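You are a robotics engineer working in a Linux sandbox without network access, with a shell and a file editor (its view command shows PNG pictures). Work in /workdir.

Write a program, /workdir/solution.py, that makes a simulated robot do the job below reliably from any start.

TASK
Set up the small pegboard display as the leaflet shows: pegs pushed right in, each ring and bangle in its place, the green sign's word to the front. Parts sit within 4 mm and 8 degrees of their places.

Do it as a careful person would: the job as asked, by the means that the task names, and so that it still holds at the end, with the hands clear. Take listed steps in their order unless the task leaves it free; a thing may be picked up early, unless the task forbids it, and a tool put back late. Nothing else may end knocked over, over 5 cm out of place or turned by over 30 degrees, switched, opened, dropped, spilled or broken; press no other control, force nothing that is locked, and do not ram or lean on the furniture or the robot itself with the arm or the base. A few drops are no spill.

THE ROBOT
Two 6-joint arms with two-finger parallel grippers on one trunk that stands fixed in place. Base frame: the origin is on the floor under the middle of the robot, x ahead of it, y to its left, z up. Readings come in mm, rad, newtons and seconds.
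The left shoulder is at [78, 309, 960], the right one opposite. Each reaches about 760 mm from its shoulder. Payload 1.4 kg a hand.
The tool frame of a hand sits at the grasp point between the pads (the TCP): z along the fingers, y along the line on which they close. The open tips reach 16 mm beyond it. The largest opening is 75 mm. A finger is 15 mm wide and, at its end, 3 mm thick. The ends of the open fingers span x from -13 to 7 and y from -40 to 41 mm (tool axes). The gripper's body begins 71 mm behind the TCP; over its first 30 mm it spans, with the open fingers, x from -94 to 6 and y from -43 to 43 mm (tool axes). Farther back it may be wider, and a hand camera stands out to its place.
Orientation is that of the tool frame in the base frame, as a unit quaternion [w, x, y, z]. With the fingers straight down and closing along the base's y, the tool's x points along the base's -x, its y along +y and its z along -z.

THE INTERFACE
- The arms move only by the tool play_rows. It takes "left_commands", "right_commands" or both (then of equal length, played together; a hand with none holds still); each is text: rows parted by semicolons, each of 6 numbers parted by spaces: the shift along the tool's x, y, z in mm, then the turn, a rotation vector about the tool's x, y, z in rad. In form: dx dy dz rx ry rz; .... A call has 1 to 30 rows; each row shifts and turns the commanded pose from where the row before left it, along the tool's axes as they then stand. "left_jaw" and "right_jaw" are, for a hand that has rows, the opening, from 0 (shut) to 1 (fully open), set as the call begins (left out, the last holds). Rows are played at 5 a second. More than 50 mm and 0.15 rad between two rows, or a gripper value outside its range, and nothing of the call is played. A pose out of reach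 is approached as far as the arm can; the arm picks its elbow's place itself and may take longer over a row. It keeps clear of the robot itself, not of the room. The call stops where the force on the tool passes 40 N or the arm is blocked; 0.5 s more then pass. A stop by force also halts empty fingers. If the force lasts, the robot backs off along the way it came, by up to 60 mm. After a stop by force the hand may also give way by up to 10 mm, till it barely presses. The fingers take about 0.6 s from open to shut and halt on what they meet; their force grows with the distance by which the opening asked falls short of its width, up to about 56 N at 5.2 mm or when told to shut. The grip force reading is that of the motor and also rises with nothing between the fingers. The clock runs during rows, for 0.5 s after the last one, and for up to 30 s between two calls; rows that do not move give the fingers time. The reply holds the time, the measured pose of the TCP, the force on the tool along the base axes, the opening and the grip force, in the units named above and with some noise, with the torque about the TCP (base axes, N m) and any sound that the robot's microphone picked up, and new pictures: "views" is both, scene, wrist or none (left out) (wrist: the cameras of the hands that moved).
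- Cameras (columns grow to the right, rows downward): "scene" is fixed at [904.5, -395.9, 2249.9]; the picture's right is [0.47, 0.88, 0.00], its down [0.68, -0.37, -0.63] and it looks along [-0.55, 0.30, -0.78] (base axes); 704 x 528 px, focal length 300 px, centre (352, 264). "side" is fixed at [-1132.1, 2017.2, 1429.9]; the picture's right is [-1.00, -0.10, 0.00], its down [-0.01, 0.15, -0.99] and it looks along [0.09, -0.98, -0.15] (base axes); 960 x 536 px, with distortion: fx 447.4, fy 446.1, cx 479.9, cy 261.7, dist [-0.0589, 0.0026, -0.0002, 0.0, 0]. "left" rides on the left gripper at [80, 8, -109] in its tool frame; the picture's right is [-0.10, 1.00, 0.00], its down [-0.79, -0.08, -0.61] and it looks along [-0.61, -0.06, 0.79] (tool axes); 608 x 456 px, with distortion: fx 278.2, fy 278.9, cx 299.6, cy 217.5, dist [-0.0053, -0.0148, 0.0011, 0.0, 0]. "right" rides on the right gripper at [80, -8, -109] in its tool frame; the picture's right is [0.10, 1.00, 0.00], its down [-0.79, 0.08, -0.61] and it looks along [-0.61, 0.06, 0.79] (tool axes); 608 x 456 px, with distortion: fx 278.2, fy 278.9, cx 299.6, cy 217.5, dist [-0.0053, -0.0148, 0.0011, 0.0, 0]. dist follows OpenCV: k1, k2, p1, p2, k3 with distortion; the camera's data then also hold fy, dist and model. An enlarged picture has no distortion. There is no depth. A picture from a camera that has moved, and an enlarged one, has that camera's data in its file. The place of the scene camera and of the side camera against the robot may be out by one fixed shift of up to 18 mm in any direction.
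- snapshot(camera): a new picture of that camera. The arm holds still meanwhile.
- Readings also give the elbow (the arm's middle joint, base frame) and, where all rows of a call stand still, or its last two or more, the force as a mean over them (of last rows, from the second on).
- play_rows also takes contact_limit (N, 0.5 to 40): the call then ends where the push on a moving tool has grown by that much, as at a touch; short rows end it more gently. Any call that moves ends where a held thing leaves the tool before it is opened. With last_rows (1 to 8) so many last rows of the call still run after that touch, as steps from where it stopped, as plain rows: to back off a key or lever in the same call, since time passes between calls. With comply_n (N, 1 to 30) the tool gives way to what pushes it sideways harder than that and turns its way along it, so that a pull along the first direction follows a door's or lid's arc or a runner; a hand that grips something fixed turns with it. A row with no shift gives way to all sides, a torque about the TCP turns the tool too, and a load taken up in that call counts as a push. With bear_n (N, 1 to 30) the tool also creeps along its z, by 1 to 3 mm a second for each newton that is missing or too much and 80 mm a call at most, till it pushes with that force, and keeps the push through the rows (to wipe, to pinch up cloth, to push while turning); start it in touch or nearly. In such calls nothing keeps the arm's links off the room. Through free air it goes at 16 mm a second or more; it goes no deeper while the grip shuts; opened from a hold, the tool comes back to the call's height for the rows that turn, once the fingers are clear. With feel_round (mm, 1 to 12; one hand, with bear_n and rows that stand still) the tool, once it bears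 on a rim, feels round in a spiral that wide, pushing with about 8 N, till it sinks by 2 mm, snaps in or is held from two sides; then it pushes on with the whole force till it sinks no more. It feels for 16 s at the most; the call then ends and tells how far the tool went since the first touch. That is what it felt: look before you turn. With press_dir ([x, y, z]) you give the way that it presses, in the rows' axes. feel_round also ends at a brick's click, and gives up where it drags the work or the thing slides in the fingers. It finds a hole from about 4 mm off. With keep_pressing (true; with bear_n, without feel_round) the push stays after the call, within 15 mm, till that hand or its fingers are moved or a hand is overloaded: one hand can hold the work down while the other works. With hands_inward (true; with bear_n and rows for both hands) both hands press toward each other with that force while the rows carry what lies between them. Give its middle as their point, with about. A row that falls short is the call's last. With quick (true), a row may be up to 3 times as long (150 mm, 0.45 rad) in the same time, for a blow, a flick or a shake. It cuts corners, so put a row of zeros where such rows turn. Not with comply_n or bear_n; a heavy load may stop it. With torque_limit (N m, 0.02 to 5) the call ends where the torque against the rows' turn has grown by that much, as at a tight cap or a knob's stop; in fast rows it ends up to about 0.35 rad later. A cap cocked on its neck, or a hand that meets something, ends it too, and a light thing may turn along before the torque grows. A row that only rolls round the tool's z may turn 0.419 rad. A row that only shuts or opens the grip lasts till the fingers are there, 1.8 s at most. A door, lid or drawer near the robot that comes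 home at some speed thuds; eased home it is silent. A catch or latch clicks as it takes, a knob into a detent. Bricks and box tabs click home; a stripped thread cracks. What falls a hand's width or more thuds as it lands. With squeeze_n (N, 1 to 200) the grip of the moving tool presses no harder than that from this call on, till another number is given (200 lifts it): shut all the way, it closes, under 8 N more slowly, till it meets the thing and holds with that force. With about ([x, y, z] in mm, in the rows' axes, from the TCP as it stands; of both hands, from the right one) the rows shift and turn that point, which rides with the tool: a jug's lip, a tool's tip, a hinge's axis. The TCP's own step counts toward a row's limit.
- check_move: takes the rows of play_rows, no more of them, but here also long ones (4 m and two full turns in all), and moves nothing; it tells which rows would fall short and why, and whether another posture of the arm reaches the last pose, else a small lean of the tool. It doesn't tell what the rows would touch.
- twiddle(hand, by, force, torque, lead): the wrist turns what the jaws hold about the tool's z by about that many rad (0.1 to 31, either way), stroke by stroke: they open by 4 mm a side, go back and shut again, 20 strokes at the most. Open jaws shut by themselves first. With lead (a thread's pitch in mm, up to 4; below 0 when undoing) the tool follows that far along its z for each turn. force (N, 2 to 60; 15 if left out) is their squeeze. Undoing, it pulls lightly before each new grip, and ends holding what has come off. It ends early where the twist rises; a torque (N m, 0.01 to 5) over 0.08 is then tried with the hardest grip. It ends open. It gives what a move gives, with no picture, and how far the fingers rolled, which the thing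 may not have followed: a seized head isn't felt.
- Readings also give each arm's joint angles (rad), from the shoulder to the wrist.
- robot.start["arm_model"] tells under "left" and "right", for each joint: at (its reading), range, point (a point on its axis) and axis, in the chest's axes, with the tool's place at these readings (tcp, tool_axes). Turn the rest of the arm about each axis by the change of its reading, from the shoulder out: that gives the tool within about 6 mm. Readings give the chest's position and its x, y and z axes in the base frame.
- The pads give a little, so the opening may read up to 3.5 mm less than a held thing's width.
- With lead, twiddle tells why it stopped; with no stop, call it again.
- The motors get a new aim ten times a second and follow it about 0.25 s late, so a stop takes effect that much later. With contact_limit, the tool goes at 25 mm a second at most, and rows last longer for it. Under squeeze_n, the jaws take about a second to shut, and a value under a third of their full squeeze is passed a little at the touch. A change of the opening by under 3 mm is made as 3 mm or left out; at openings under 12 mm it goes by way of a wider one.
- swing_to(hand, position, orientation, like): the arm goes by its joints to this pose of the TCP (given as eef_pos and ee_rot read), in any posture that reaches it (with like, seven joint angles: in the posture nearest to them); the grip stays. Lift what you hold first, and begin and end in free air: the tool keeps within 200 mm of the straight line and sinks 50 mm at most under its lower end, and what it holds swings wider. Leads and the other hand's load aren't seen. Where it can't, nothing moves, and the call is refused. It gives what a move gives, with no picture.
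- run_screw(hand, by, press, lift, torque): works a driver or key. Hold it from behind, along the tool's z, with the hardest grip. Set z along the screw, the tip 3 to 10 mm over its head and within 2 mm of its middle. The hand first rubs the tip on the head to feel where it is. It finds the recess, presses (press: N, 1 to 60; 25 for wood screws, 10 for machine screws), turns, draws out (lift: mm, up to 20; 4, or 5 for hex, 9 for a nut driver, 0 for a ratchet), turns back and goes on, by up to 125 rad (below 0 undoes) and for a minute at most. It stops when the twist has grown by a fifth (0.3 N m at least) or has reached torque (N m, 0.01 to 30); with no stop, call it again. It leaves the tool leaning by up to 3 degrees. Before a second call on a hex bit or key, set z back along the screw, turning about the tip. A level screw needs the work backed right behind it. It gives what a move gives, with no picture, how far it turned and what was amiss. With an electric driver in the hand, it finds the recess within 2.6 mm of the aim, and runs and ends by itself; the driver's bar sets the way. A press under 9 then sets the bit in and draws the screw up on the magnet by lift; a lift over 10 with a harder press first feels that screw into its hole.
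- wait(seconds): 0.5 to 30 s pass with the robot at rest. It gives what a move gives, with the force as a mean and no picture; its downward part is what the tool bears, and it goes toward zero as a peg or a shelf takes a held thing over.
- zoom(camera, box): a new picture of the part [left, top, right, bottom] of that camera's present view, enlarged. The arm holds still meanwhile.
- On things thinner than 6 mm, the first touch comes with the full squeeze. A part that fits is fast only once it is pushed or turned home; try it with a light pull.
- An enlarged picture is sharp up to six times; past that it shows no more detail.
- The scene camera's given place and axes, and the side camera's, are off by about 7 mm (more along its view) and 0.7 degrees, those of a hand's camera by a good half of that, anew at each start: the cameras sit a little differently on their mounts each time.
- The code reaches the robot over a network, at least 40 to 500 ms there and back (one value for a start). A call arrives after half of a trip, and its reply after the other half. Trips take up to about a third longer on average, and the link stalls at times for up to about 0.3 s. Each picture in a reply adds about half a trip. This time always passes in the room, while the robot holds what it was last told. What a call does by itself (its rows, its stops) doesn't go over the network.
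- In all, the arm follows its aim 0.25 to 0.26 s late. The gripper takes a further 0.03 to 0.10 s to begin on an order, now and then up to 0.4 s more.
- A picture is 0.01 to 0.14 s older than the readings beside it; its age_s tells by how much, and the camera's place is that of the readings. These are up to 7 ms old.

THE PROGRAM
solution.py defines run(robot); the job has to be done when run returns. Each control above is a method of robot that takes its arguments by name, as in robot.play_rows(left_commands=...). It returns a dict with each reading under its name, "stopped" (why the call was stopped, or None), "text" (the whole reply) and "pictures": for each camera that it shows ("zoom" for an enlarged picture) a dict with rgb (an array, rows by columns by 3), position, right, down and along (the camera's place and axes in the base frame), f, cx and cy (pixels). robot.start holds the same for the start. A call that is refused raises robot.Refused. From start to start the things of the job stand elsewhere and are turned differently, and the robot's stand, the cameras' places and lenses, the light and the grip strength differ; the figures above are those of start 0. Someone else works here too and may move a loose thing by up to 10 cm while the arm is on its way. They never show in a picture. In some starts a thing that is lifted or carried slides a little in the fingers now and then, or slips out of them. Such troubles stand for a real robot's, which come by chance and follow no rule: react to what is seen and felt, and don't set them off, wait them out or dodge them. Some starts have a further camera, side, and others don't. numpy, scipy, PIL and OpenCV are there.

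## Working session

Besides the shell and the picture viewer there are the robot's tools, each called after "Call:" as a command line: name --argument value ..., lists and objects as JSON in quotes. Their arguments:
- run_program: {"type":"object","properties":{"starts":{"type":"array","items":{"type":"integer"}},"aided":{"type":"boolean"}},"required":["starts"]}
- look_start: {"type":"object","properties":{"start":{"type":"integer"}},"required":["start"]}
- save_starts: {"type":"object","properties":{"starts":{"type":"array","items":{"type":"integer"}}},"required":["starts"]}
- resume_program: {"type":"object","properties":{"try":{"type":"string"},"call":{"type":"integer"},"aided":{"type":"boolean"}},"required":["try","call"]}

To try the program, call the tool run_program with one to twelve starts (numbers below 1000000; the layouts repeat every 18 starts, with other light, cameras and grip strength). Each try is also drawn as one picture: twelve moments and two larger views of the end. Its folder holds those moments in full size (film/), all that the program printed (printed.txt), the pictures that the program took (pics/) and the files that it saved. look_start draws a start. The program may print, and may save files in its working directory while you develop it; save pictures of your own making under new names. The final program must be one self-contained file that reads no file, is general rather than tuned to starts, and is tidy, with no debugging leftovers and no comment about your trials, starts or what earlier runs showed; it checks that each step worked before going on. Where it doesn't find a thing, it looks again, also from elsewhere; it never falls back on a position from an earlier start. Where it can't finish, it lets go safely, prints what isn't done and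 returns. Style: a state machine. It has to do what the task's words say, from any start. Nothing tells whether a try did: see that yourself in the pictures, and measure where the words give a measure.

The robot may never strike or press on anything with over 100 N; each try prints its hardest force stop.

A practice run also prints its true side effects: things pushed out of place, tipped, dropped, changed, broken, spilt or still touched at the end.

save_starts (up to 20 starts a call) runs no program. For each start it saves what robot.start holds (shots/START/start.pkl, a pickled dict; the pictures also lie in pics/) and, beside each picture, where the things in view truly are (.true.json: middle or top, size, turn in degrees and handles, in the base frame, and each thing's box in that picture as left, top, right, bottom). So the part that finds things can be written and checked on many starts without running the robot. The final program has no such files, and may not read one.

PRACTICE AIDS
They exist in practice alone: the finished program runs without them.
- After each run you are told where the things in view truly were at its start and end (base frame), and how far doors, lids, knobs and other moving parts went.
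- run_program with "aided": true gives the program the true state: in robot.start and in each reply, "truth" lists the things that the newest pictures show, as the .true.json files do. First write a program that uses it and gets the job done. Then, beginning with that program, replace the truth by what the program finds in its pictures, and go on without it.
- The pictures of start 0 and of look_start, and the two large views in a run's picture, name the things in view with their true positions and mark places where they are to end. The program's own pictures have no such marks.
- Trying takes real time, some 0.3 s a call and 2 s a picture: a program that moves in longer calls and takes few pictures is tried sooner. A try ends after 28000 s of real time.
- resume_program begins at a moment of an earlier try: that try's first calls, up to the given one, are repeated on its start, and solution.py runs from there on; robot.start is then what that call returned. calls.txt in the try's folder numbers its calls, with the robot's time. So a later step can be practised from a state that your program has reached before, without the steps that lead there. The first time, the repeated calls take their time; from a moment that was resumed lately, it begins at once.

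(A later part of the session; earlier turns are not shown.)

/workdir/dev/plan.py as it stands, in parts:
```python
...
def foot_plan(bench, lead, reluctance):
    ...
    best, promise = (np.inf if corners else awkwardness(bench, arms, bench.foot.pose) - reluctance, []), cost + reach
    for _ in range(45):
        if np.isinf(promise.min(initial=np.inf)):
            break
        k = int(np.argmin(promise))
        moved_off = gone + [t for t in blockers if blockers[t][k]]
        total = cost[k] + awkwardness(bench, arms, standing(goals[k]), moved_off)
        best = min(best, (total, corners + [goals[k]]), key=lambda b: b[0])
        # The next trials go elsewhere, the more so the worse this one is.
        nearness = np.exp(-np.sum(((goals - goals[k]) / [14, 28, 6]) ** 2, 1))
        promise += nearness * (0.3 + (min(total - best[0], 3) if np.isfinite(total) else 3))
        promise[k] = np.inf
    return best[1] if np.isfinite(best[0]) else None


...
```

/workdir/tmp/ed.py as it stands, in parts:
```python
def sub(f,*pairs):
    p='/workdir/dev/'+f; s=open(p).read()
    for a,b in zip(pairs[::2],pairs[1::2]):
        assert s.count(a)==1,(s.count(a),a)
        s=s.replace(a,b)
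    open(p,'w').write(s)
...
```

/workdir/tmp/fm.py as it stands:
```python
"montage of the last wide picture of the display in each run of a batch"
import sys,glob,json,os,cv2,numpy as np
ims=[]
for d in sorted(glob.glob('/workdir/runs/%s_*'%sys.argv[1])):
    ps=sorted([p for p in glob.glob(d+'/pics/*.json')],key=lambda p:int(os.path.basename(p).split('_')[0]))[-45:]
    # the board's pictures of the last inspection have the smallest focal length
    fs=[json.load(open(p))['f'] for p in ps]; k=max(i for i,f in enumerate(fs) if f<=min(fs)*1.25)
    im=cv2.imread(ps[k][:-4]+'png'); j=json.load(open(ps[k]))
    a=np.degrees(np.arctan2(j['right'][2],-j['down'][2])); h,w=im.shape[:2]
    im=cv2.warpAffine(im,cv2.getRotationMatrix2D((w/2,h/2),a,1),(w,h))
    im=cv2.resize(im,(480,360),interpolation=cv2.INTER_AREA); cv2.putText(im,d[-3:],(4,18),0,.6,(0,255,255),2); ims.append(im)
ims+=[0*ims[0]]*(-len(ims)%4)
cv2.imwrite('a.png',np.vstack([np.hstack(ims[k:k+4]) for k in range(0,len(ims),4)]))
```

```bash
cd /workdir/tmp && cat > e1.py <<'EOF'
from ed import *
sub('plan.py','# The next trials go elsewhere, the more so the worse this one is.','# The next candidates lie elsewhere, the more so the worse this one is.')
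EOF
python e1.py; export OMP_NUM_THREADS=1 OPENBLAS_NUM_THREADS=1; (timeout 500 python dry.py 3 > d0.txt 2>&1 &) ; timeout 500 python dry.py 8 > d1.txt 2>&1; sleep 20; cat d0.txt d1.txt; grep -n "def edges" -A3 ../dev/see.py; cd ..; python tmp/build.py && python tmp/lint.py solution.py && cp solution.py tmp/solution_085.py && cp -r dev tmp/dev_085; grep -n "^ *#" solution.py | grep -v -- "-----" | cut -c1-150
```

```text
L3 ~cone:r12[580,-180] slide[597,155,28] board:l3 q1.1 shelf:l10 > cone:r6 {2.9}[328,128] {2.9} cone:l2 {2.9} q1.5 cone:r7 {3.1}[356,198] {3.1} cone:l1 {3.1} q1.4 {2.2} ring:r6[328,170] {2.2} ring:l0 q1.4 {2.4} ring:r6[328,170] {2.4} ring:l0 q1.3 orange:r8 teal:r2 pink:r1 purple:r9 sign:l14 q1 [592, 253] 111s 227MB
L8 ~cone:l10[230,156] ~cone:r7[594,-208] slide[533,74,23] board:l2 q1.3 shelf:l6 > {3.1} cone:l2 {3.1} q1.6 cone:r6 {3}[244,184] {3} cone:l1 {3} q1.4 {2.3} ring:r5[244,156] {2.3} ring:l0 q1.4 {2.4} ring:r6[244,156] {2.3} ring:l0 q1.3 orange:r7 teal:r8 pink:l3 purple:l4 sign:l22 q0.9 [589, 253] 135s 252MB
50:    def edges(self, eye):
51-        return self.points, self.tangents, np.ones(len(self.points), bool)
52-
53-
--
69:    def edges(self, eye):
70-        z = np.arange(self.z[0] + 0.4, self.z[-1], 1.5)
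71-        r = np.interp(z, self.z, self.r)
72-        slope = (np.interp(z + 0.05, self.z, self.r) - r) / 0.05
unused local edges {'eye'}
unused attrs []
3309 lines; >130: []
>120: 0
undefined set()
183:# Radii of the spheres along the upper arm, the forearm and the wrist.
284:# What the trunk's platform hides from a camera.
296:# The largest steady offset (rad) between a joint's command and its reading that comes about in free air.
966:# Hue and its tolerance in degrees, least and greatest saturation, against the grey of the mat.
1036:        # In strong light the board looks white.
1044:        # The glossy cone mirrors the room along its outline and shows its own colour only farther in.
1128:# Shape, colour, and the ways it may lie, the usual one first: turn about y, height, period of the turn about z.
1349:        # The grips that it has been held by, the places that it has lain at, and the tool poses that have missed it.
1563:# The finger tips just in front of a peg's head.
1565:# For things that have fallen over.
1576:# Round things that are being righted are let go leaning on their rims, by these angles, and then fall upright.
1644:        # The ring comes from the middle of the shelf, where no peg hides the cone from the camera.
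1648:        # A peg droops in its hole, and so does what hangs on it.
1652:        # A level hand is hard to come by, so the shelf may come down with its front edge a little higher.
1671:    # The pads level a shelf that droops.
1848:            # Another of its family has to go aside as well and needs room beside it.
1916:# The cost of moving a thing aside, and the cost of taking it up from which on it counts as shut in.
2093:        # The next candidates lie elsewhere, the more so the worse this one is.
2123:# How freely a mounted thing may shift (mm) along and turn (degrees) about the display's axes.
2127:# The same for things that are held, in the tool's axes.
2183:            # Seen from its tip, a cone does not show how it leans.
2200:    # Between the fingers the glossy cone shows hardly any colour, and its outline may fade away.
2212:        # A part that is half hidden is measured worse than it was in free air.
2425:    # One camera tells the distance along its line of sight least well; a touch shows where the face seems to be.
2521:# Until the bench has been seen, the arms keep out of where low things, the board and the leaflet may stand.
2525:# The cost of putting a ring on a mounted cone from which on that is rather done on the bench.
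2527:# For things that are lowered into place: the heights (mm) at which they are centred, and the push (N) that seats them.
2529:# The pegs droop, which brings what stands on them forward; so it is nudged toward the board (mm) before it is let go.
2531:# By how many millimetres and degrees a thing may be off at the first go.
2643:            # The latter two come from a fit or a plan that has had nothing to go by.
2804:        # From above, and past the ring in the hand, a cone shows only that it is there, not how it stands.
2826:                # Each further round looks from somewhat other places.
2856:        # Where the mat has no room to clear all of the way at once, it is cleared leg by leg.
2889:            # The plan holds as long as the foot gets on along its course.
2903:        # Once the bangles hang, the parts under them are out of reach.
2960:        # After two failures with this grip, the thing is set down and taken anew if that can be done.
3088:                # A board that is in the slot has drawn the foot along.
3122:        # Putting a ring on may have tipped its cone onto the rim of the recess.
3130:            # The recess tells better than the picture how a cone stands in it.
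3167:            # A bangle is easily hung again; the other parts are left alone as long as they will do.
3182:        # Finger tips that come at a slant also steer a cone back that stands to one side.
3207:            # What an arm has learnt of its joints while it was held up does not hold in free air.
```

```bash
cd /workdir; cmp solution.py tmp/solution_085.py && echo same
```

```text
same
```

Call:
run_program --starts '[236,237,240,241,242,248,249,250,252,264,274,280]'

```text
start 236: the program ran to its end; ended at 3168 s after 1633 calls; force stops 0; side effects: none; picture: runs/085_start236/film.png
truly, at the start (base frame, mm): display foot middle [519.0, -43.0, 757.0], turned -78.0 degrees; small pegboard middle [476.0, 272.0, 865.0], turned -2.0 degrees; display peg middle [269.0, 58.0, 759.0], turned -101.0 degrees; display peg middle [262.0, 21.0, 759.0], turned -101.0 degrees; display peg middle [255.0, -15.0, 759.0], turned -101.0 degrees; display peg middle [248.0, -50.0, 759.0], turned -101.0 degrees; display peg middle [241.0, -85.0, 759.0], turned -101.0 degrees; display peg middle [234.0, -121.0, 759.0], turned -101.0 degrees; ring shelf middle [277.0, 146.0, 748.0], turned -19.0 degrees; ring cone middle [363.0, -117.0, 764.0], turned -91.0 degrees; wide band ring middle [471.0, -266.0, 744.0], turned -105.0 degrees; ring cone middle [576.0, -241.0, 764.0], turned -102.0 degrees; wide band ring middle [458.0, -340.0, 744.0], turned -72.0 degrees; resin bangle middle [379.0, -351.0, 748.0], turned -90.0 degrees; resin bangle middle [254.0, -224.0, 748.0], turned 81.0 degrees; resin bangle middle [241.0, -340.0, 748.0], turned -100.0 degrees
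truly, at the end (base frame, mm): display foot middle [512.0, -39.0, 757.0], turned -77.0 degrees; small pegboard middle [519.0, -38.0, 864.0], turned -77.0 degrees; display peg middle [468.0, 41.0, 809.0], turned 107.0 degrees; display peg middle [489.0, -46.0, 809.0], turned 109.0 degrees; display peg middle [509.0, -134.0, 855.0], turned 106.0 degrees; display peg middle [467.0, 43.0, 944.0], turned 103.0 degrees; display peg middle [488.0, -46.0, 944.0], turned 107.0 degrees; display peg middle [508.0, -133.0, 944.0], turned 101.0 degrees; ring shelf middle [475.0, -3.0, 818.0], turned -76.0 degrees; ring cone middle [466.0, 31.0, 846.0], turned -64.0 degrees; wide band ring middle [465.0, 31.0, 856.0], turned 143.0 degrees; ring cone middle [484.0, -38.0, 846.0], turned 125.0 degrees; wide band ring middle [483.0, -38.0, 856.0], turned 26.0 degrees; resin bangle middle [508.0, -134.0, 830.0], turned -75.0 degrees; resin bangle middle [462.0, 43.0, 920.0], turned 103.0 degrees; resin bangle middle [485.0, -49.0, 920.0], turned -57.0 degrees
the orange is off by 3.2 mm and 2 degrees
the purple is off by 4.3 mm and 3 degrees
the pink is off by 3.9 mm and 3 degrees
the peg is off by 2.7 mm and 2 degrees

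start 237: the program ran to its end; ended at 2902 s after 1846 calls; force stops 0; side effects: none; picture: runs/085_start237/film.png
truly, at the start (base frame, mm): display foot middle [584.0, 124.0, 757.0], turned -89.0 degrees; small pegboard middle [555.0, 430.0, 865.0], turned -2.0 degrees; display peg middle [433.0, 198.0, 759.0], turned -104.0 degrees; display peg middle [424.0, 160.0, 759.0], turned -104.0 degrees; display peg middle [416.0, 125.0, 759.0], turned -104.0 degrees; display peg middle [407.0, 90.0, 759.0], turned -104.0 degrees; display peg middle [398.0, 55.0, 759.0], turned -104.0 degrees; display peg middle [390.0, 21.0, 759.0], turned -104.0 degrees; ring shelf middle [393.0, 280.0, 748.0], turned -2.0 degrees; ring cone middle [690.0, 24.0, 764.0], turned -39.0 degrees; wide band ring middle [607.0, -119.0, 744.0], turned -94.0 degrees; ring cone middle [650.0, -69.0, 764.0], turned 97.0 degrees; wide band ring middle [562.0, -120.0, 744.0], turned -121.0 degrees; resin bangle middle [480.0, -200.0, 748.0], turned -92.0 degrees; resin bangle middle [370.0, -80.0, 748.0], turned -91.0 degrees; resin bangle middle [363.0, -186.0, 748.0], turned -91.0 degrees
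truly, at the end (base frame, mm): display foot middle [598.0, 160.0, 757.0], turned -62.0 degrees; small pegboard middle [604.0, 163.0, 864.0], turned -62.0 degrees; display peg middle [535.0, 228.0, 809.0], turned -78.0 degrees; display peg middle [577.0, 148.0, 809.0], turned -62.0 degrees; display peg middle [618.0, 70.0, 855.0], turned 117.0 degrees; display peg middle [534.0, 227.0, 944.0], turned -62.0 degrees; display peg middle [576.0, 148.0, 944.0], turned -48.0 degrees; display peg middle [618.0, 68.0, 945.0], turned 116.0 degrees; ring shelf middle [552.0, 186.0, 818.0], turned -62.0 degrees; ring cone middle [535.0, 219.0, 846.0], turned 31.0 degrees; wide band ring middle [535.0, 218.0, 856.0], turned 110.0 degrees; ring cone middle [569.0, 155.0, 846.0], turned -67.0 degrees; wide band ring middle [569.0, 154.0, 856.0], turned 76.0 degrees; resin bangle middle [616.0, 69.0, 830.0], turned -77.0 degrees; resin bangle middle [530.0, 225.0, 920.0], turned -70.0 degrees; resin bangle middle [573.0, 146.0, 920.0], turned 114.0 degrees
pick: the peg is not where it was
pick: no hand can take the peg
the shelf is off by 3.4 mm and 3 degrees
the orange is off by 4.0 mm and 2 degrees
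the orange is off by 4.9 mm and 8 degrees
the orange is off by 3.4 mm and 3 degrees

start 240: the program ran to its end; ended at 2328 s after 1497 calls; force stops 0; side effects: none; picture: runs/085_start240/film.png
truly, at the start (base frame, mm): display foot middle [491.0, 55.0, 757.0], turned -81.0 degrees; small pegboard middle [424.0, 368.0, 865.0], turned 3.0 degrees; display peg middle [219.0, 183.0, 759.0], turned -83.0 degrees; display peg middle [224.0, 145.0, 759.0], turned -83.0 degrees; display peg middle [228.0, 109.0, 759.0], turned -83.0 degrees; display peg middle [232.0, 74.0, 759.0], turned -83.0 degrees; display peg middle [236.0, 38.0, 759.0], turned -83.0 degrees; display peg middle [240.0, 2.0, 759.0], turned -83.0 degrees; ring shelf middle [233.0, 263.0, 748.0], turned 5.0 degrees; ring cone middle [466.0, -158.0, 764.0], turned -76.0 degrees; wide band ring middle [359.0, -157.0, 744.0], turned -113.0 degrees; ring cone middle [543.0, -196.0, 764.0], turned -69.0 degrees; wide band ring middle [427.0, -241.0, 744.0], turned 135.0 degrees; resin bangle middle [333.0, -235.0, 748.0], turned -84.0 degrees; resin bangle middle [209.0, -103.0, 748.0], turned -79.0 degrees; resin bangle middle [197.0, -209.0, 748.0], turned -94.0 degrees
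truly, at the end (base frame, mm): display foot middle [494.0, 86.0, 757.0], turned -74.0 degrees; small pegboard middle [501.0, 87.0, 864.0], turned -74.0 degrees; display peg middle [446.0, 165.0, 809.0], turned -76.0 degrees; display peg middle [471.0, 78.0, 809.0], turned 101.0 degrees; display peg middle [496.0, -9.0, 855.0], turned 122.0 degrees; display peg middle [445.0, 165.0, 945.0], turned 103.0 degrees; display peg middle [470.0, 79.0, 945.0], turned 105.0 degrees; display peg middle [495.0, -8.0, 945.0], turned 105.0 degrees; ring shelf middle [455.0, 120.0, 817.0], turned -73.0 degrees; ring cone middle [444.0, 155.0, 846.0], turned -61.0 degrees; wide band ring middle [443.0, 155.0, 856.0], turned -84.0 degrees; ring cone middle [465.0, 85.0, 846.0], turned -41.0 degrees; wide band ring middle [464.0, 85.0, 856.0], turned 178.0 degrees; resin bangle middle [493.0, -11.0, 830.0], turned -71.0 degrees; resin bangle middle [440.0, 164.0, 920.0], turned -59.0 degrees; resin bangle middle [464.0, 79.0, 920.0], turned 104.0 degrees
the teal is off by 2.7 mm and 4 degrees
the teal is off by 3.7 mm and 2 degrees
place: the teal is not where it was

start 241: the program ran to its end; ended at 2593 s after 1535 calls; force stops 0; side effects: none; picture: runs/085_start241/film.png
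truly, at the start (base frame, mm): display foot middle [430.0, -25.0, 757.0], turned -90.0 degrees; small pegboard middle [458.0, 286.0, 865.0], turned 4.0 degrees; display peg middle [246.0, 86.0, 759.0], turned -93.0 degrees; display peg middle [244.0, 48.0, 759.0], turned -93.0 degrees; display peg middle [242.0, 12.0, 759.0], turned -93.0 degrees; display peg middle [240.0, -24.0, 759.0], turned -93.0 degrees; display peg middle [238.0, -60.0, 759.0], turned -93.0 degrees; display peg middle [236.0, -96.0, 759.0], turned -93.0 degrees; ring shelf middle [282.0, 156.0, 748.0], turned 180.0 degrees; ring cone middle [555.0, -271.0, 764.0], turned -88.0 degrees; wide band ring middle [396.0, -254.0, 744.0], turned -59.0 degrees; ring cone middle [527.0, 10.0, 764.0], turned 108.0 degrees; wide band ring middle [428.0, -355.0, 744.0], turned -54.0 degrees; resin bangle middle [309.0, -327.0, 748.0], turned -89.0 degrees; resin bangle middle [193.0, -197.0, 748.0], turned -100.0 degrees; resin bangle middle [183.0, -313.0, 748.0], turned -89.0 degrees
truly, at the end (base frame, mm): display foot middle [473.0, -47.0, 757.0], turned -76.0 degrees; small pegboard middle [480.0, -45.0, 864.0], turned -76.0 degrees; display peg middle [470.0, -140.0, 854.0], turned 108.0 degrees; display peg middle [427.0, 35.0, 944.0], turned 105.0 degrees; display peg middle [448.0, -53.0, 944.0], turned 105.0 degrees; display peg middle [469.0, -141.0, 944.0], turned 103.0 degrees; ring shelf middle [435.0, -10.0, 817.0], turned -77.0 degrees; ring cone middle [443.0, -45.0, 846.0], turned 147.0 degrees; ring cone middle [427.0, 24.0, 846.0], turned -144.0 degrees; wide band ring middle [442.0, -45.0, 856.0], turned 0.0 degrees; resin bangle middle [468.0, -140.0, 830.0], turned -68.0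 degrees; resin bangle middle [423.0, 32.0, 920.0], turned 102.0 degrees; resin bangle middle [447.0, -55.0, 920.0], turned -67.0 degrees; resin bangle middle [466.0, -143.0, 920.0], turned -80.0 degrees; header sign middle [478.0, -45.0, 990.0], turned -76.0 degrees; bead tray middle [260.0, 470.0, 744.0], turned -90.0 degrees
slide: the foot is not where it was
place: the orange has shifted in the hand
pick: the teal is not where it was
place: the sign does not straddle the board
the purple is off by 3.5 mm and 3 degrees

start 242: the program ran to its end; ended at 3168 s after 1545 calls; force stops 0; side effects: none; picture: runs/085_start242/film.png
truly, at the start (base frame, mm): display foot middle [494.0, 85.0, 757.0], turned -93.0 degrees; small pegboard middle [355.0, 362.0, 866.0], turned -5.0 degrees; display peg middle [305.0, 160.0, 759.0], turned -72.0 degrees; display peg middle [317.0, 124.0, 759.0], turned -72.0 degrees; display peg middle [329.0, 90.0, 759.0], turned -72.0 degrees; display peg middle [340.0, 55.0, 759.0], turned -72.0 degrees; display peg middle [351.0, 21.0, 759.0], turned -72.0 degrees; display peg middle [363.0, -13.0, 759.0], turned -72.0 degrees; ring shelf middle [312.0, 242.0, 748.0], turned -12.0 degrees; ring cone middle [610.0, 55.0, 764.0], turned -52.0 degrees; wide band ring middle [570.0, -138.0, 744.0], turned -96.0 degrees; ring cone middle [594.0, -12.0, 764.0], turned -1.0 degrees; wide band ring middle [482.0, -111.0, 744.0], turned 74.0 degrees; resin bangle middle [360.0, -230.0, 748.0], turned -83.0 degrees; resin bangle middle [264.0, -113.0, 748.0], turned -82.0 degrees; resin bangle middle [243.0, -214.0, 748.0], turned -97.0 degrees
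truly, at the end (base frame, mm): display foot middle [516.0, 96.0, 757.0], turned -64.0 degrees; small pegboard middle [522.0, 99.0, 864.0], turned -64.0 degrees; display peg middle [455.0, 166.0, 809.0], turned -69.0 degrees; display peg middle [495.0, 85.0, 810.0], turned 111.0 degrees; display peg middle [533.0, 4.0, 855.0], turned 116.0 degrees; display peg middle [454.0, 166.0, 945.0], turned 113.0 degrees; display peg middle [494.0, 84.0, 945.0], turned 115.0 degrees; display peg middle [533.0, 4.0, 945.0], turned 114.0 degrees; ring shelf middle [472.0, 124.0, 818.0], turned -64.0 degrees; ring cone middle [457.0, 156.0, 846.0], turned 94.0 degrees; wide band ring middle [488.0, 91.0, 856.0], turned 126.0 degrees; ring cone middle [489.0, 91.0, 846.0], turned -122.0 degrees; wide band ring middle [456.0, 155.0, 856.0], turned -60.0 degrees; resin bangle middle [530.0, 1.0, 830.0], turned -60.0 degrees; resin bangle middle [449.0, 165.0, 920.0], turned -66.0 degrees; resin bangle middle [491.0, 81.0, 920.0], turned 116.0 degrees
pick: the shelf is not where it was

start 248: the program ran to its end; ended at 2345 s after 1565 calls; force stops 0; side effects: none; picture: runs/085_start248/film.png
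truly, at the start (base frame, mm): display foot middle [528.0, 126.0, 757.0], turned -93.0 degrees; small pegboard middle [484.0, 414.0, 865.0], turned -18.0 degrees; display peg middle [346.0, 200.0, 759.0], turned -99.0 degrees; display peg middle [340.0, 162.0, 759.0], turned -98.0 degrees; display peg middle [335.0, 126.0, 759.0], turned -98.0 degrees; display peg middle [329.0, 91.0, 759.0], turned -99.0 degrees; display peg middle [324.0, 55.0, 759.0], turned -99.0 degrees; display peg middle [319.0, 19.0, 759.0], turned -99.0 degrees; ring shelf middle [318.0, 287.0, 748.0], turned 3.0 degrees; ring cone middle [406.0, 16.0, 764.0], turned -32.0 degrees; wide band ring middle [502.0, -98.0, 744.0], turned 166.0 degrees; ring cone middle [661.0, 150.0, 764.0], turned -120.0 degrees; wide band ring middle [595.0, -137.0, 744.0], turned -63.0 degrees; resin bangle middle [415.0, -190.0, 748.0], turned -90.0 degrees; resin bangle middle [312.0, -89.0, 748.0], turned -77.0 degrees; resin bangle middle [295.0, -198.0, 748.0], turned 105.0 degrees
truly, at the end (base frame, mm): display foot middle [545.0, 140.0, 757.0], turned -58.0 degrees; small pegboard middle [551.0, 144.0, 864.0], turned -58.0 degrees; display peg middle [477.0, 204.0, 809.0], turned -64.0 degrees; display peg middle [525.0, 128.0, 809.0], turned 119.0 degrees; display peg middle [572.0, 51.0, 854.0], turned 120.0 degrees; display peg middle [476.0, 204.0, 944.0], turned -61.0 degrees; display peg middle [524.0, 127.0, 944.0], turned -59.0 degrees; display peg middle [571.0, 51.0, 944.0], turned 120.0 degrees; ring shelf middle [498.0, 164.0, 817.0], turned -58.0 degrees; ring cone middle [517.0, 134.0, 846.0], turned -5.0 degrees; wide band ring middle [480.0, 194.0, 856.0], turned 21.0 degrees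; ring cone middle [480.0, 194.0, 846.0], turned -58.0 degrees; wide band ring middle [516.0, 134.0, 856.0], turned 124.0 degrees; resin bangle middle [570.0, 48.0, 830.0], turned -52.0 degrees; resin bangle middle [472.0, 203.0, 920.0], turned -54.0 degrees; resin bangle middle [521.0, 126.0, 920.0], turned -57.0 degrees
the shelf is off by 2.8 mm and 3 degrees
the shelf is off by 3.5 mm and 3 degrees
the pink is off by 3.0 mm and 2 degrees
pick: the left arm was held up

start 249: the program ran to its end; ended at 2542 s after 1479 calls; force stops 0; side effects: none; picture: runs/085_start249/film.png
truly, at the start (base frame, mm): display foot middle [552.0, -13.0, 757.0], turned -86.0 degrees; small pegboard middle [453.0, 301.0, 865.0], turned 5.0 degrees; display peg middle [335.0, 97.0, 759.0], turned -106.0 degrees; display peg middle [325.0, 60.0, 759.0], turned -106.0 degrees; display peg middle [315.0, 25.0, 759.0], turned -106.0 degrees; display peg middle [305.0, -10.0, 759.0], turned -106.0 degrees; display peg middle [296.0, -44.0, 759.0], turned -106.0 degrees; display peg middle [286.0, -79.0, 759.0], turned -106.0 degrees; ring shelf middle [273.0, 216.0, 748.0], turned -5.0 degrees; ring cone middle [514.0, -235.0, 764.0], turned -78.0 degrees; wide band ring middle [456.0, -198.0, 744.0], turned -88.0 degrees; ring cone middle [429.0, 93.0, 764.0], turned -33.0 degrees; wide band ring middle [519.0, -312.0, 744.0], turned -146.0 degrees; resin bangle middle [369.0, -282.0, 748.0], turned -77.0 degrees; resin bangle middle [246.0, -168.0, 748.0], turned -85.0 degrees; resin bangle middle [248.0, -290.0, 748.0], turned -86.0 degrees
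truly, at the end (base frame, mm): display foot middle [534.0, 9.0, 757.0], turned -75.0 degrees; small pegboard middle [541.0, 11.0, 864.0], turned -75.0 degrees; display peg middle [487.0, 90.0, 809.0], turned -80.0 degrees; display peg middle [511.0, 3.0, 809.0], turned 88.0 degrees; display peg middle [534.0, -83.0, 854.0], turned 109.0 degrees; display peg middle [486.0, 91.0, 944.0], turned 103.0 degrees; display peg middle [510.0, 3.0, 944.0], turned 107.0 degrees; display peg middle [533.0, -84.0, 945.0], turned 105.0 degrees; ring shelf middle [495.0, 46.0, 817.0], turned -74.0 degrees; ring cone middle [505.0, 12.0, 846.0], turned 163.0 degrees; wide band ring middle [485.0, 81.0, 856.0], turned 168.0 degrees; ring cone middle [485.0, 81.0, 846.0], turned -30.0 degrees; resin bangle middle [531.0, -85.0, 830.0], turned -72.0 degrees; resin bangle middle [481.0, 90.0, 920.0], turned 109.0 degrees; resin bangle middle [507.0, 0.0, 920.0], turned -40.0 degrees; resin bangle middle [532.0, -84.0, 920.0], turned -73.0 degrees
the orange is off by 3.0 mm and 2 degrees
the purple is off by 3.1 mm and 3 degrees

start 250: the program ran to its end; ended at 2905 s after 1942 calls; force stops 0; side effects: none; picture: runs/085_start250/film.png
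truly, at the start (base frame, mm): display foot middle [652.0, 99.0, 757.0], turned -95.0 degrees; small pegboard middle [476.0, 404.0, 865.0], turned -8.0 degrees; display peg middle [431.0, 205.0, 759.0], turned -116.0 degrees; display peg middle [414.0, 170.0, 759.0], turned -116.0 degrees; display peg middle [398.0, 138.0, 759.0], turned -116.0 degrees; display peg middle [382.0, 106.0, 759.0], turned -116.0 degrees; display peg middle [366.0, 74.0, 759.0], turned -116.0 degrees; display peg middle [350.0, 41.0, 759.0], turned -116.0 degrees; ring shelf middle [455.0, 299.0, 748.0], turned 2.0 degrees; ring cone middle [538.0, 141.0, 764.0], turned 85.0 degrees; wide band ring middle [591.0, -129.0, 744.0], turned -6.0 degrees; ring cone middle [679.0, -101.0, 764.0], turned -72.0 degrees; wide band ring middle [617.0, -209.0, 744.0], turned -73.0 degrees; resin bangle middle [462.0, -171.0, 748.0], turned -90.0 degrees; resin bangle middle [356.0, -77.0, 748.0], turned -70.0 degrees; resin bangle middle [368.0, -195.0, 748.0], turned -97.0 degrees
truly, at the end (base frame, mm): display foot middle [612.0, 217.0, 757.0], turned -54.0 degrees; small pegboard middle [618.0, 221.0, 864.0], turned -54.0 degrees; display peg middle [540.0, 277.0, 809.0], turned -56.0 degrees; display peg middle [592.0, 203.0, 809.0], turned -41.0 degrees; display peg middle [645.0, 129.0, 854.0], turned 128.0 degrees; display peg middle [539.0, 274.0, 944.0], turned -38.0 degrees; display peg middle [592.0, 202.0, 944.0], turned -39.0 degrees; display peg middle [644.0, 128.0, 944.0], turned -53.0 degrees; ring shelf middle [563.0, 238.0, 818.0], turned -55.0 degrees; ring cone middle [543.0, 266.0, 846.0], turned 79.0 degrees; wide band ring middle [543.0, 266.0, 856.0], turned -143.0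 degrees; ring cone middle [584.0, 209.0, 846.0], turned 158.0 degrees; wide band ring middle [584.0, 208.0, 856.0], turned 132.0 degrees; resin bangle middle [644.0, 126.0, 830.0], turned 113.0 degrees; resin bangle middle [536.0, 272.0, 920.0], turned -43.0 degrees; resin bangle middle [588.0, 198.0, 920.0], turned 121.0 degrees
pick: the left arm was held up
the orange is off by 10.7 mm and 4 degrees
the pink is off by 3.0 mm and 3 degrees

start 252: the program ran to its end; ended at 2457 s after 1503 calls; force stops 0; side effects: none; picture: runs/085_start252/film.png
truly, at the start (base frame, mm): display foot middle [670.0, -21.0, 757.0], turned -86.0 degrees; small pegboard middle [653.0, 291.0, 865.0], turned -4.0 degrees; display peg middle [397.0, 30.0, 759.0], turned -82.0 degrees; display peg middle [403.0, -8.0, 759.0], turned -82.0 degrees; display peg middle [408.0, -43.0, 759.0], turned -82.0 degrees; display peg middle [413.0, -79.0, 759.0], turned -82.0 degrees; display peg middle [418.0, -115.0, 759.0], turned -82.0 degrees; display peg middle [423.0, -150.0, 759.0], turned -82.0 degrees; ring shelf middle [494.0, 96.0, 748.0], turned -1.0 degrees; ring cone middle [677.0, -272.0, 764.0], turned 8.0 degrees; wide band ring middle [546.0, -162.0, 744.0], turned -110.0 degrees; ring cone middle [530.0, -71.0, 764.0], turned 106.0 degrees; wide band ring middle [608.0, -240.0, 744.0], turned -110.0 degrees; resin bangle middle [495.0, -332.0, 748.0], turned -93.0 degrees; resin bangle middle [410.0, -230.0, 748.0], turned -90.0 degrees; resin bangle middle [391.0, -342.0, 748.0], turned -113.0 degrees
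truly, at the end (base frame, mm): display foot middle [540.0, 100.0, 757.0], turned -57.0 degrees; small pegboard middle [545.0, 104.0, 864.0], turned -57.0 degrees; display peg middle [471.0, 163.0, 809.0], turned 122.0 degrees; display peg middle [519.0, 88.0, 809.0], turned 120.0 degrees; display peg middle [568.0, 12.0, 855.0], turned -44.0 degrees; display peg middle [470.0, 162.0, 945.0], turned 125.0 degrees; display peg middle [518.0, 88.0, 945.0], turned 121.0 degrees; display peg middle [567.0, 12.0, 945.0], turned 120.0 degrees; ring shelf middle [493.0, 123.0, 817.0], turned -57.0 degrees; ring cone middle [511.0, 94.0, 846.0], turned -147.0 degrees; ring cone middle [473.0, 154.0, 846.0], turned 153.0 degrees; resin bangle middle [564.0, 11.0, 830.0], turned 107.0 degrees; resin bangle middle [468.0, 159.0, 920.0], turned 115.0 degrees; resin bangle middle [514.0, 87.0, 920.0], turned -112.0 degrees; resin bangle middle [565.0, 9.0, 920.0], turned -59.0 degrees; header sign middle [543.0, 104.0, 990.0], turned -57.0 degrees
pick: the peg is not where it was

start 264: the program ran to its end; ended at 2431 s after 1584 calls; force stops 0; side effects: none; picture: runs/085_start264/film.png
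truly, at the start (base frame, mm): display foot middle [670.0, 26.0, 757.0], turned 89.0 degrees; small pegboard middle [516.0, 324.0, 865.0], turned -8.0 degrees; display peg middle [347.0, 87.0, 759.0], turned -84.0 degrees; display peg middle [351.0, 49.0, 759.0], turned -84.0 degrees; display peg middle [355.0, 13.0, 759.0], turned -84.0 degrees; display peg middle [358.0, -22.0, 759.0], turned -84.0 degrees; display peg middle [362.0, -58.0, 759.0], turned -84.0 degrees; display peg middle [365.0, -94.0, 759.0], turned -84.0 degrees; ring shelf middle [325.0, 212.0, 748.0], turned -88.0 degrees; ring cone middle [567.0, -84.0, 764.0], turned -142.0 degrees; wide band ring middle [575.0, -161.0, 744.0], turned -100.0 degrees; ring cone middle [507.0, 18.0, 764.0], turned 157.0 degrees; wide band ring middle [664.0, -199.0, 744.0], turned -122.0 degrees; resin bangle middle [465.0, -290.0, 748.0], turned -90.0 degrees; resin bangle middle [346.0, -184.0, 748.0], turned -96.0 degrees; resin bangle middle [350.0, -294.0, 748.0], turned -86.0 degrees
truly, at the end (base frame, mm): display foot middle [537.0, 84.0, 757.0], turned -58.0 degrees; small pegboard middle [542.0, 89.0, 864.0], turned -58.0 degrees; display peg middle [468.0, 149.0, 809.0], turned -41.0 degrees; display peg middle [516.0, 72.0, 809.0], turned 121.0 degrees; display peg middle [564.0, -5.0, 855.0], turned 124.0 degrees; display peg middle [467.0, 148.0, 945.0], turned 135.0 degrees; display peg middle [515.0, 71.0, 945.0], turned -71.0 degrees; display peg middle [562.0, -4.0, 945.0], turned 117.0 degrees; ring shelf middle [489.0, 109.0, 817.0], turned -58.0 degrees; ring cone middle [506.0, 78.0, 846.0], turned 20.0 degrees; ring cone middle [471.0, 138.0, 846.0], turned 163.0 degrees;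 wide band ring middle [506.0, 77.0, 856.0], turned 75.0 degrees; resin bangle middle [562.0, -8.0, 830.0], turned -58.0 degrees; resin bangle middle [465.0, 147.0, 920.0], turned -59.0 degrees; resin bangle middle [513.0, 68.0, 920.0], turned 127.0 degrees; resin bangle middle [560.0, -7.0, 920.0], turned -53.0 degrees
the peg is off by 2.8 mm and 2 degrees
pick: the fingers of the right hand do not get to their place
the cone is off by 1.9 mm and 9 degrees

start 274: the program ran to its end; ended at 2399 s after 1499 calls; force stops 0; side effects: none; picture: runs/085_start274/film.png
truly, at the start (base frame, mm): display foot middle [600.0, -35.0, 757.0], turned -83.0 degrees; small pegboard middle [452.0, 271.0, 865.0], turned -11.0 degrees; display peg middle [377.0, 47.0, 759.0], turned -88.0 degrees; display peg middle [378.0, 8.0, 759.0], turned -88.0 degrees; display peg middle [380.0, -28.0, 759.0], turned -88.0 degrees; display peg middle [381.0, -64.0, 759.0], turned -88.0 degrees; display peg middle [382.0, -100.0, 759.0], turned -88.0 degrees; display peg middle [383.0, -135.0, 759.0], turned -88.0 degrees; ring shelf middle [418.0, 152.0, 748.0], turned 6.0 degrees; ring cone middle [481.0, -88.0, 764.0], turned -9.0 degrees; wide band ring middle [645.0, -292.0, 744.0], turned 11.0 degrees; ring cone middle [695.0, -366.0, 764.0], turned -174.0 degrees; wide band ring middle [593.0, -298.0, 744.0], turned -61.0 degrees; resin bangle middle [472.0, -347.0, 748.0], turned -92.0 degrees; resin bangle middle [354.0, -234.0, 748.0], turned 103.0 degrees; resin bangle middle [360.0, -340.0, 748.0], turned -90.0 degrees
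truly, at the end (base frame, mm): display foot middle [525.0, 47.0, 757.0], turned -68.0 degrees; small pegboard middle [531.0, 50.0, 864.0], turned -68.0 degrees; display peg middle [468.0, 121.0, 809.0], turned -71.0 degrees; display peg middle [502.0, 38.0, 810.0], turned 113.0 degrees; display peg middle [536.0, -45.0, 855.0], turned 100.0 degrees; display peg middle [467.0, 121.0, 945.0], turned 110.0 degrees; display peg middle [501.0, 39.0, 945.0], turned 95.0 degrees; display peg middle [536.0, -46.0, 945.0], turned 114.0 degrees; ring shelf middle [482.0, 78.0, 818.0], turned -67.0 degrees; ring cone middle [468.0, 112.0, 846.0], turned 25.0 degrees; wide band ring middle [467.0, 111.0, 856.0], turned 59.0 degrees; ring cone middle [496.0, 46.0, 846.0], turned -121.0 degrees; wide band ring middle [495.0, 46.0, 856.0], turned 130.0 degrees; resin bangle middle [533.0, -48.0, 830.0], turned -68.0 degrees; resin bangle middle [464.0, 118.0, 920.0], turned 110.0 degrees; resin bangle middle [497.0, 39.0, 920.0], turned 123.0 degrees

start 280: the program ran to its end; ended at 3365 s after 2202 calls; force stops 0; side effects: none; picture: runs/085_start280/film.png
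truly, at the start (base frame, mm): display foot middle [660.0, -60.0, 757.0], turned 95.0 degrees; small pegboard middle [541.0, 263.0, 865.0], turned -12.0 degrees; display peg middle [519.0, 75.0, 759.0], turned -127.0 degrees; display peg middle [496.0, 45.0, 759.0], turned -127.0 degrees; display peg middle [474.0, 16.0, 759.0], turned -127.0 degrees; display peg middle [453.0, -13.0, 759.0], turned -127.0 degrees; display peg middle [431.0, -42.0, 759.0], turned -127.0 degrees; display peg middle [410.0, -71.0, 759.0], turned -127.0 degrees; ring shelf middle [440.0, 164.0, 748.0], turned -3.0 degrees; ring cone middle [765.0, -252.0, 764.0], turned 91.0 degrees; wide band ring middle [545.0, -156.0, 744.0], turned -100.0 degrees; ring cone middle [478.0, -143.0, 764.0], turned -27.0 degrees; wide band ring middle [711.0, -288.0, 744.0], turned 58.0 degrees; resin bangle middle [527.0, -333.0, 748.0], turned -94.0 degrees; resin bangle middle [410.0, -238.0, 748.0], turned -109.0 degrees; resin bangle middle [419.0, -345.0, 748.0], turned -85.0 degrees
truly, at the end (base frame, mm): display foot middle [543.0, -239.0, 757.0], turned -121.0 degrees; small pegboard middle [549.0, -242.0, 864.0], turned -121.0 degrees; display peg middle [569.0, -149.0, 809.0], turned 74.0 degrees; display peg middle [522.0, -226.0, 809.0], turned -137.0 degrees; display peg middle [475.0, -303.0, 854.0], turned 46.0 degrees; display peg middle [568.0, -148.0, 944.0], turned 58.0 degrees; display peg middle [521.0, -225.0, 944.0], turned -122.0 degrees; display peg middle [474.0, -303.0, 944.0], turned 61.0 degrees; ring shelf middle [543.0, -186.0, 818.0], turned -121.0 degrees; ring cone middle [524.0, -217.0, 846.0], turned -176.0 degrees; wide band ring middle [561.0, -154.0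, 856.0], turned -97.0 degrees; ring cone middle [562.0, -154.0, 846.0], turned -11.0 degrees; wide band ring middle [524.0, -216.0, 856.0], turned -180.0 degrees; resin bangle middle [471.0, -302.0, 830.0], turned -123.0 degrees; resin bangle middle [565.0, -145.0, 920.0], turned 180.0 degrees; resin bangle middle [519.0, -223.0, 920.0], turned -122.0 degrees
pick: no hand can take the purple
pick: no hand can take the purple
pick: no hand can take the purple
pick: no hand can take the purple
pick: the right arm does not reach
the teal is off by 3.0 mm and 3 degrees
the teal is off by 2.9 mm and 4 degrees
the teal is off by 8.6 mm and 13 degrees
```

```bash
cd /workdir/tmp && cat > t085.txt <<'EOF'
236 F 512 -39 757 -77 B 519 -38 864 p 468 41 809 489 -46 809 509 -134 855 467 43 944 488 -46 944 508 -133 944 S 475 -3 818 c 466 31 846 484 -38 846 r 465 31 856 483 -38 856 b 508 -134 830 462 43 920 485 -49 920
237 F 598 160 757 -62 B 604 163 864 p 535 228 809 577 148 809 618 70 855 534 227 944 576 148 944 618 68 945 S 552 186 818 c 535 219 846 569 155 846 r 535 218 856 569 154 856 b 616 69 830 530 225 920 573 146 920
240 F 494 86 757 -74 B 501 87 864 p 446 165 809 471 78 809 496 -9 855 445 165 945 470 79 945 495 -8 945 S 455 120 817 c 444 155 846 465 85 846 r 443 155 856 464 85 856 b 493 -11 830 440 164 920 464 79 920
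241 F 473 -47 757 -76 B 480 -45 864 p 470 -140 854 427 35 944 448 -53 944 469 -141 944 S 435 -10 817 c 443 -45 846 427 24 846 r 442 -45 856 b 468 -140 830 423 32 920 447 -55 920 466 -143 920 G 478 -45 990
242 F 516 96 757 -64 B 522 99 864 p 455 166 809 495 85 810 533 4 855 454 166 945 494 84 945 533 4 945 S 472 124 818 c 457 156 846 489 91 846 r 488 91 856 456 155 856 b 530 1 830 449 165 920 491 81 920
248 F 545 140 757 -58 B 551 144 864 p 477 204 809 525 128 809 572 51 854 476 204 944 524 127 944 571 51 944 S 498 164 817 c 517 134 846 480 194 846 r 480 194 856 516 134 856 b 570 48 830 472 203 920 521 126 920
249 F 534 9 757 -75 B 541 11 864 p 487 90 809 511 3 809 534 -83 854 486 91 944 510 3 944 533 -84 945 S 495 46 817 c 505 12 846 485 81 846 r 485 81 856 b 531 -85 830 481 90 920 507 0 920 532 -84 920
250 F 612 217 757 -54 B 618 221 864 p 540 277 809 592 203 809 645 129 854 539 274 944 592 202 944 644 128 944 S 563 238 818 c 543 266 846 584 209 846 r 543 266 856 584 208 856 b 644 126 830 536 272 920 588 198 920
252 F 540 100 757 -57 B 545 104 864 p 471 163 809 519 88 809 568 12 855 470 162 945 518 88 945 567 12 945 S 493 123 817 c 511 94 846 473 154 846 b 564 11 830 468 159 920 514 87 920 565 9 920 G 543 104 990
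264 F 537 84 757 -58 B 542 89 864 p 468 149 809 516 72 809 564 -5 855 467 148 945 515 71 945 562 -4 945 S 489 109 817 c 506 78 846 471 138 846 r 506 77 856 b 562 -8 830 465 147 920 513 68 920 560 -7 920
274 F 525 47 757 -68 B 531 50 864 p 468 121 809 502 38 810 536 -45 855 467 121 945 501 39 945 536 -46 945 S 482 78 818 c 468 112 846 496 46 846 r 467 111 856 495 46 856 b 533 -48 830 464 118 920 497 39 920
280 F 543 -239 757 -121 B 549 -242 864 p 569 -149 809 522 -226 809 475 -303 854 568 -148 944 521 -225 944 474 -303 944 S 543 -186 818 c 524 -217 846 562 -154 846 r 561 -154 856 524 -216 856 b 471 -302 830 565 -145 920 519 -223 920
EOF
python ev2.py s < t085.txt; python fm.py 085; cmp ../solution.py solution_085.py && echo same; cd ../runs; for d in 085_*; do echo "$d: $(grep -c 'not done' $d/printed.txt) not done, $(wc -l < $d/printed.txt) lines; $(grep -i -c 'thud\|left the tool\|blocked' $d/calls.txt)"; done; head -3 085_start236/calls.txt | cut -c1-300; ls 085_start236
```

```text
236 b1 3.1[ 0.7 -2.9 -0.7] p0 2.9[-1.9 -1.4 -1.8] b3 2.7[ 2.4 -1.  -0.7] | S [ 0.  -0.9 -1.2]
237 b3 2.2[ 1.7  1.3 -0.7] p1 2.2[-1.1 -0.6 -1.8] p0 2.0[-0.8 -0.3 -1.8] | S [-0.3 -0.3 -1.2]
240 b1 3.0[-1.5  2.6 -0.7] p1 2.4[-1.6 -0.3 -1.8] p0 2.3[-1.5  0.2 -1.8] | S [-0.2 -0.5 -2.2]
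241 b1 2.8[ 1.9 -2.  -0.7] p5 2.4[-1.5 -0.8 -1.7] S0 2.4[-0.7 -0.5 -2.2] | S [-0.7 -0.5 -2.2]
242 c1 3.2[ 2.1 -1.7 -1.7] c0 2.8[ 1.8 -1.3 -1.7] b1 2.7[ 0.5 -2.6 -0.7] | S [ 0.9 -0.6 -1.2]
248 r0 2.6[ 1.7 -1.  -1.7] c0 2.5[ 1.5 -1.  -1.7] S0 2.3[ 0.5  0.  -2.2] | S [ 0.5  0.  -2.2]
249 b2 2.9[ 2.7  0.7 -0.7] p0 2.4[-1.7  0.4 -1.8] p3 2.4[-0.5  1.6 -1.8] | S [-0.4  0.8 -2.2]
250 p1 2.6[-1.9  0.6 -1.8] b3 2.5[ 0.7 -2.3 -0.7] p3 2.5[-1.6 -0.9 -1.7] | S [ 0.1  0.9 -1.2]
252 b1 2.9[ 1.   2.6 -0.7] S0 2.8[ 1.5 -0.8 -2.2] c0 2.6[ 2.   0.1 -1.7] | S [ 1.5 -0.8 -2.2]
264 b3 2.9[ 0.4 -2.8 -0.7] c0 2.7[ 1.1 -1.8 -1.7] b1 2.5[ 0.6 -2.4 -0.7] | S [ 0.6  0.1 -2.2]
274 b1 3.0[ 0.7  2.8 -0.7] p0 2.3[-1.5 -0.3 -1.8] c1 2.3[ 1.4  0.6 -1.7] | S [ 0.2 -0.4 -1.2]
280 p1 2.4[-1.6 -0.3 -1.8] p2 2.3[-1.3 -0.5 -1.8] p5 2.2[-0.9 -1.  -1.8] | S [ 0.7 -0.2 -1.2]
G0 2 [-0.   0.8  0.5] [0.1 0.3 0. ] max 1.2
S0 12 [ 0.2 -0.2 -1.7] [0.6 0.6 0.5] max 2.8
b0 12 [-0.1  0.2 -0.7] [0.9 1.5 0. ] max 2.6
b1 12 [ 0.5 -0.3 -0.7] [1. 2. 0.] max 3.1
b2 4 [ 1.1 -0.7 -0.7] [1.1 1.  0. ] max 2.9
b3 12 [ 0.5 -0.9 -0.7] [0.9 1.4 0. ] max 2.9
c0 12 [ 0.6 -0.4 -1.7] [0.9 1.  0. ] max 2.8
c1 12 [ 0.7  0.1 -1.7] [0.9 1.  0. ] max 3.2
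pl 34 [-1.2 -0.1 -1.5] [0.4 0.6 0.4] max 2.9
pu 36 [-0.6  0.  -1.3] [0.5 0.7 0.5] max 2.5
r0 9 [-0.  -0.3 -1.7] [1.  0.9 0. ] max 2.7
r1 10 [-0.  -0.1 -1.7] [0.9 0.7 0. ] max 2.5
same
085_start236: 0 not done, 4 lines; 0
085_start237: 0 not done, 6 lines; 0
085_start240: 0 not done, 3 lines; 0
085_start241: 0 not done, 5 lines; 0
085_start242: 0 not done, 1 lines; 0
085_start248: 0 not done, 4 lines; 0
085_start249: 0 not done, 2 lines; 0
085_start250: 0 not done, 3 lines; 0
085_start252: 0 not done, 1 lines; 0
085_start264: 0 not done, 3 lines; 0
085_start274: 0 not done, 0 lines; 0
085_start280: 0 not done, 8 lines; 0
1 2.2 s play_rows
2 6.0 s play_rows
3 11.2 s play_rows
calls.txt
film
film.png
pics
printed.txt
solution.py
```

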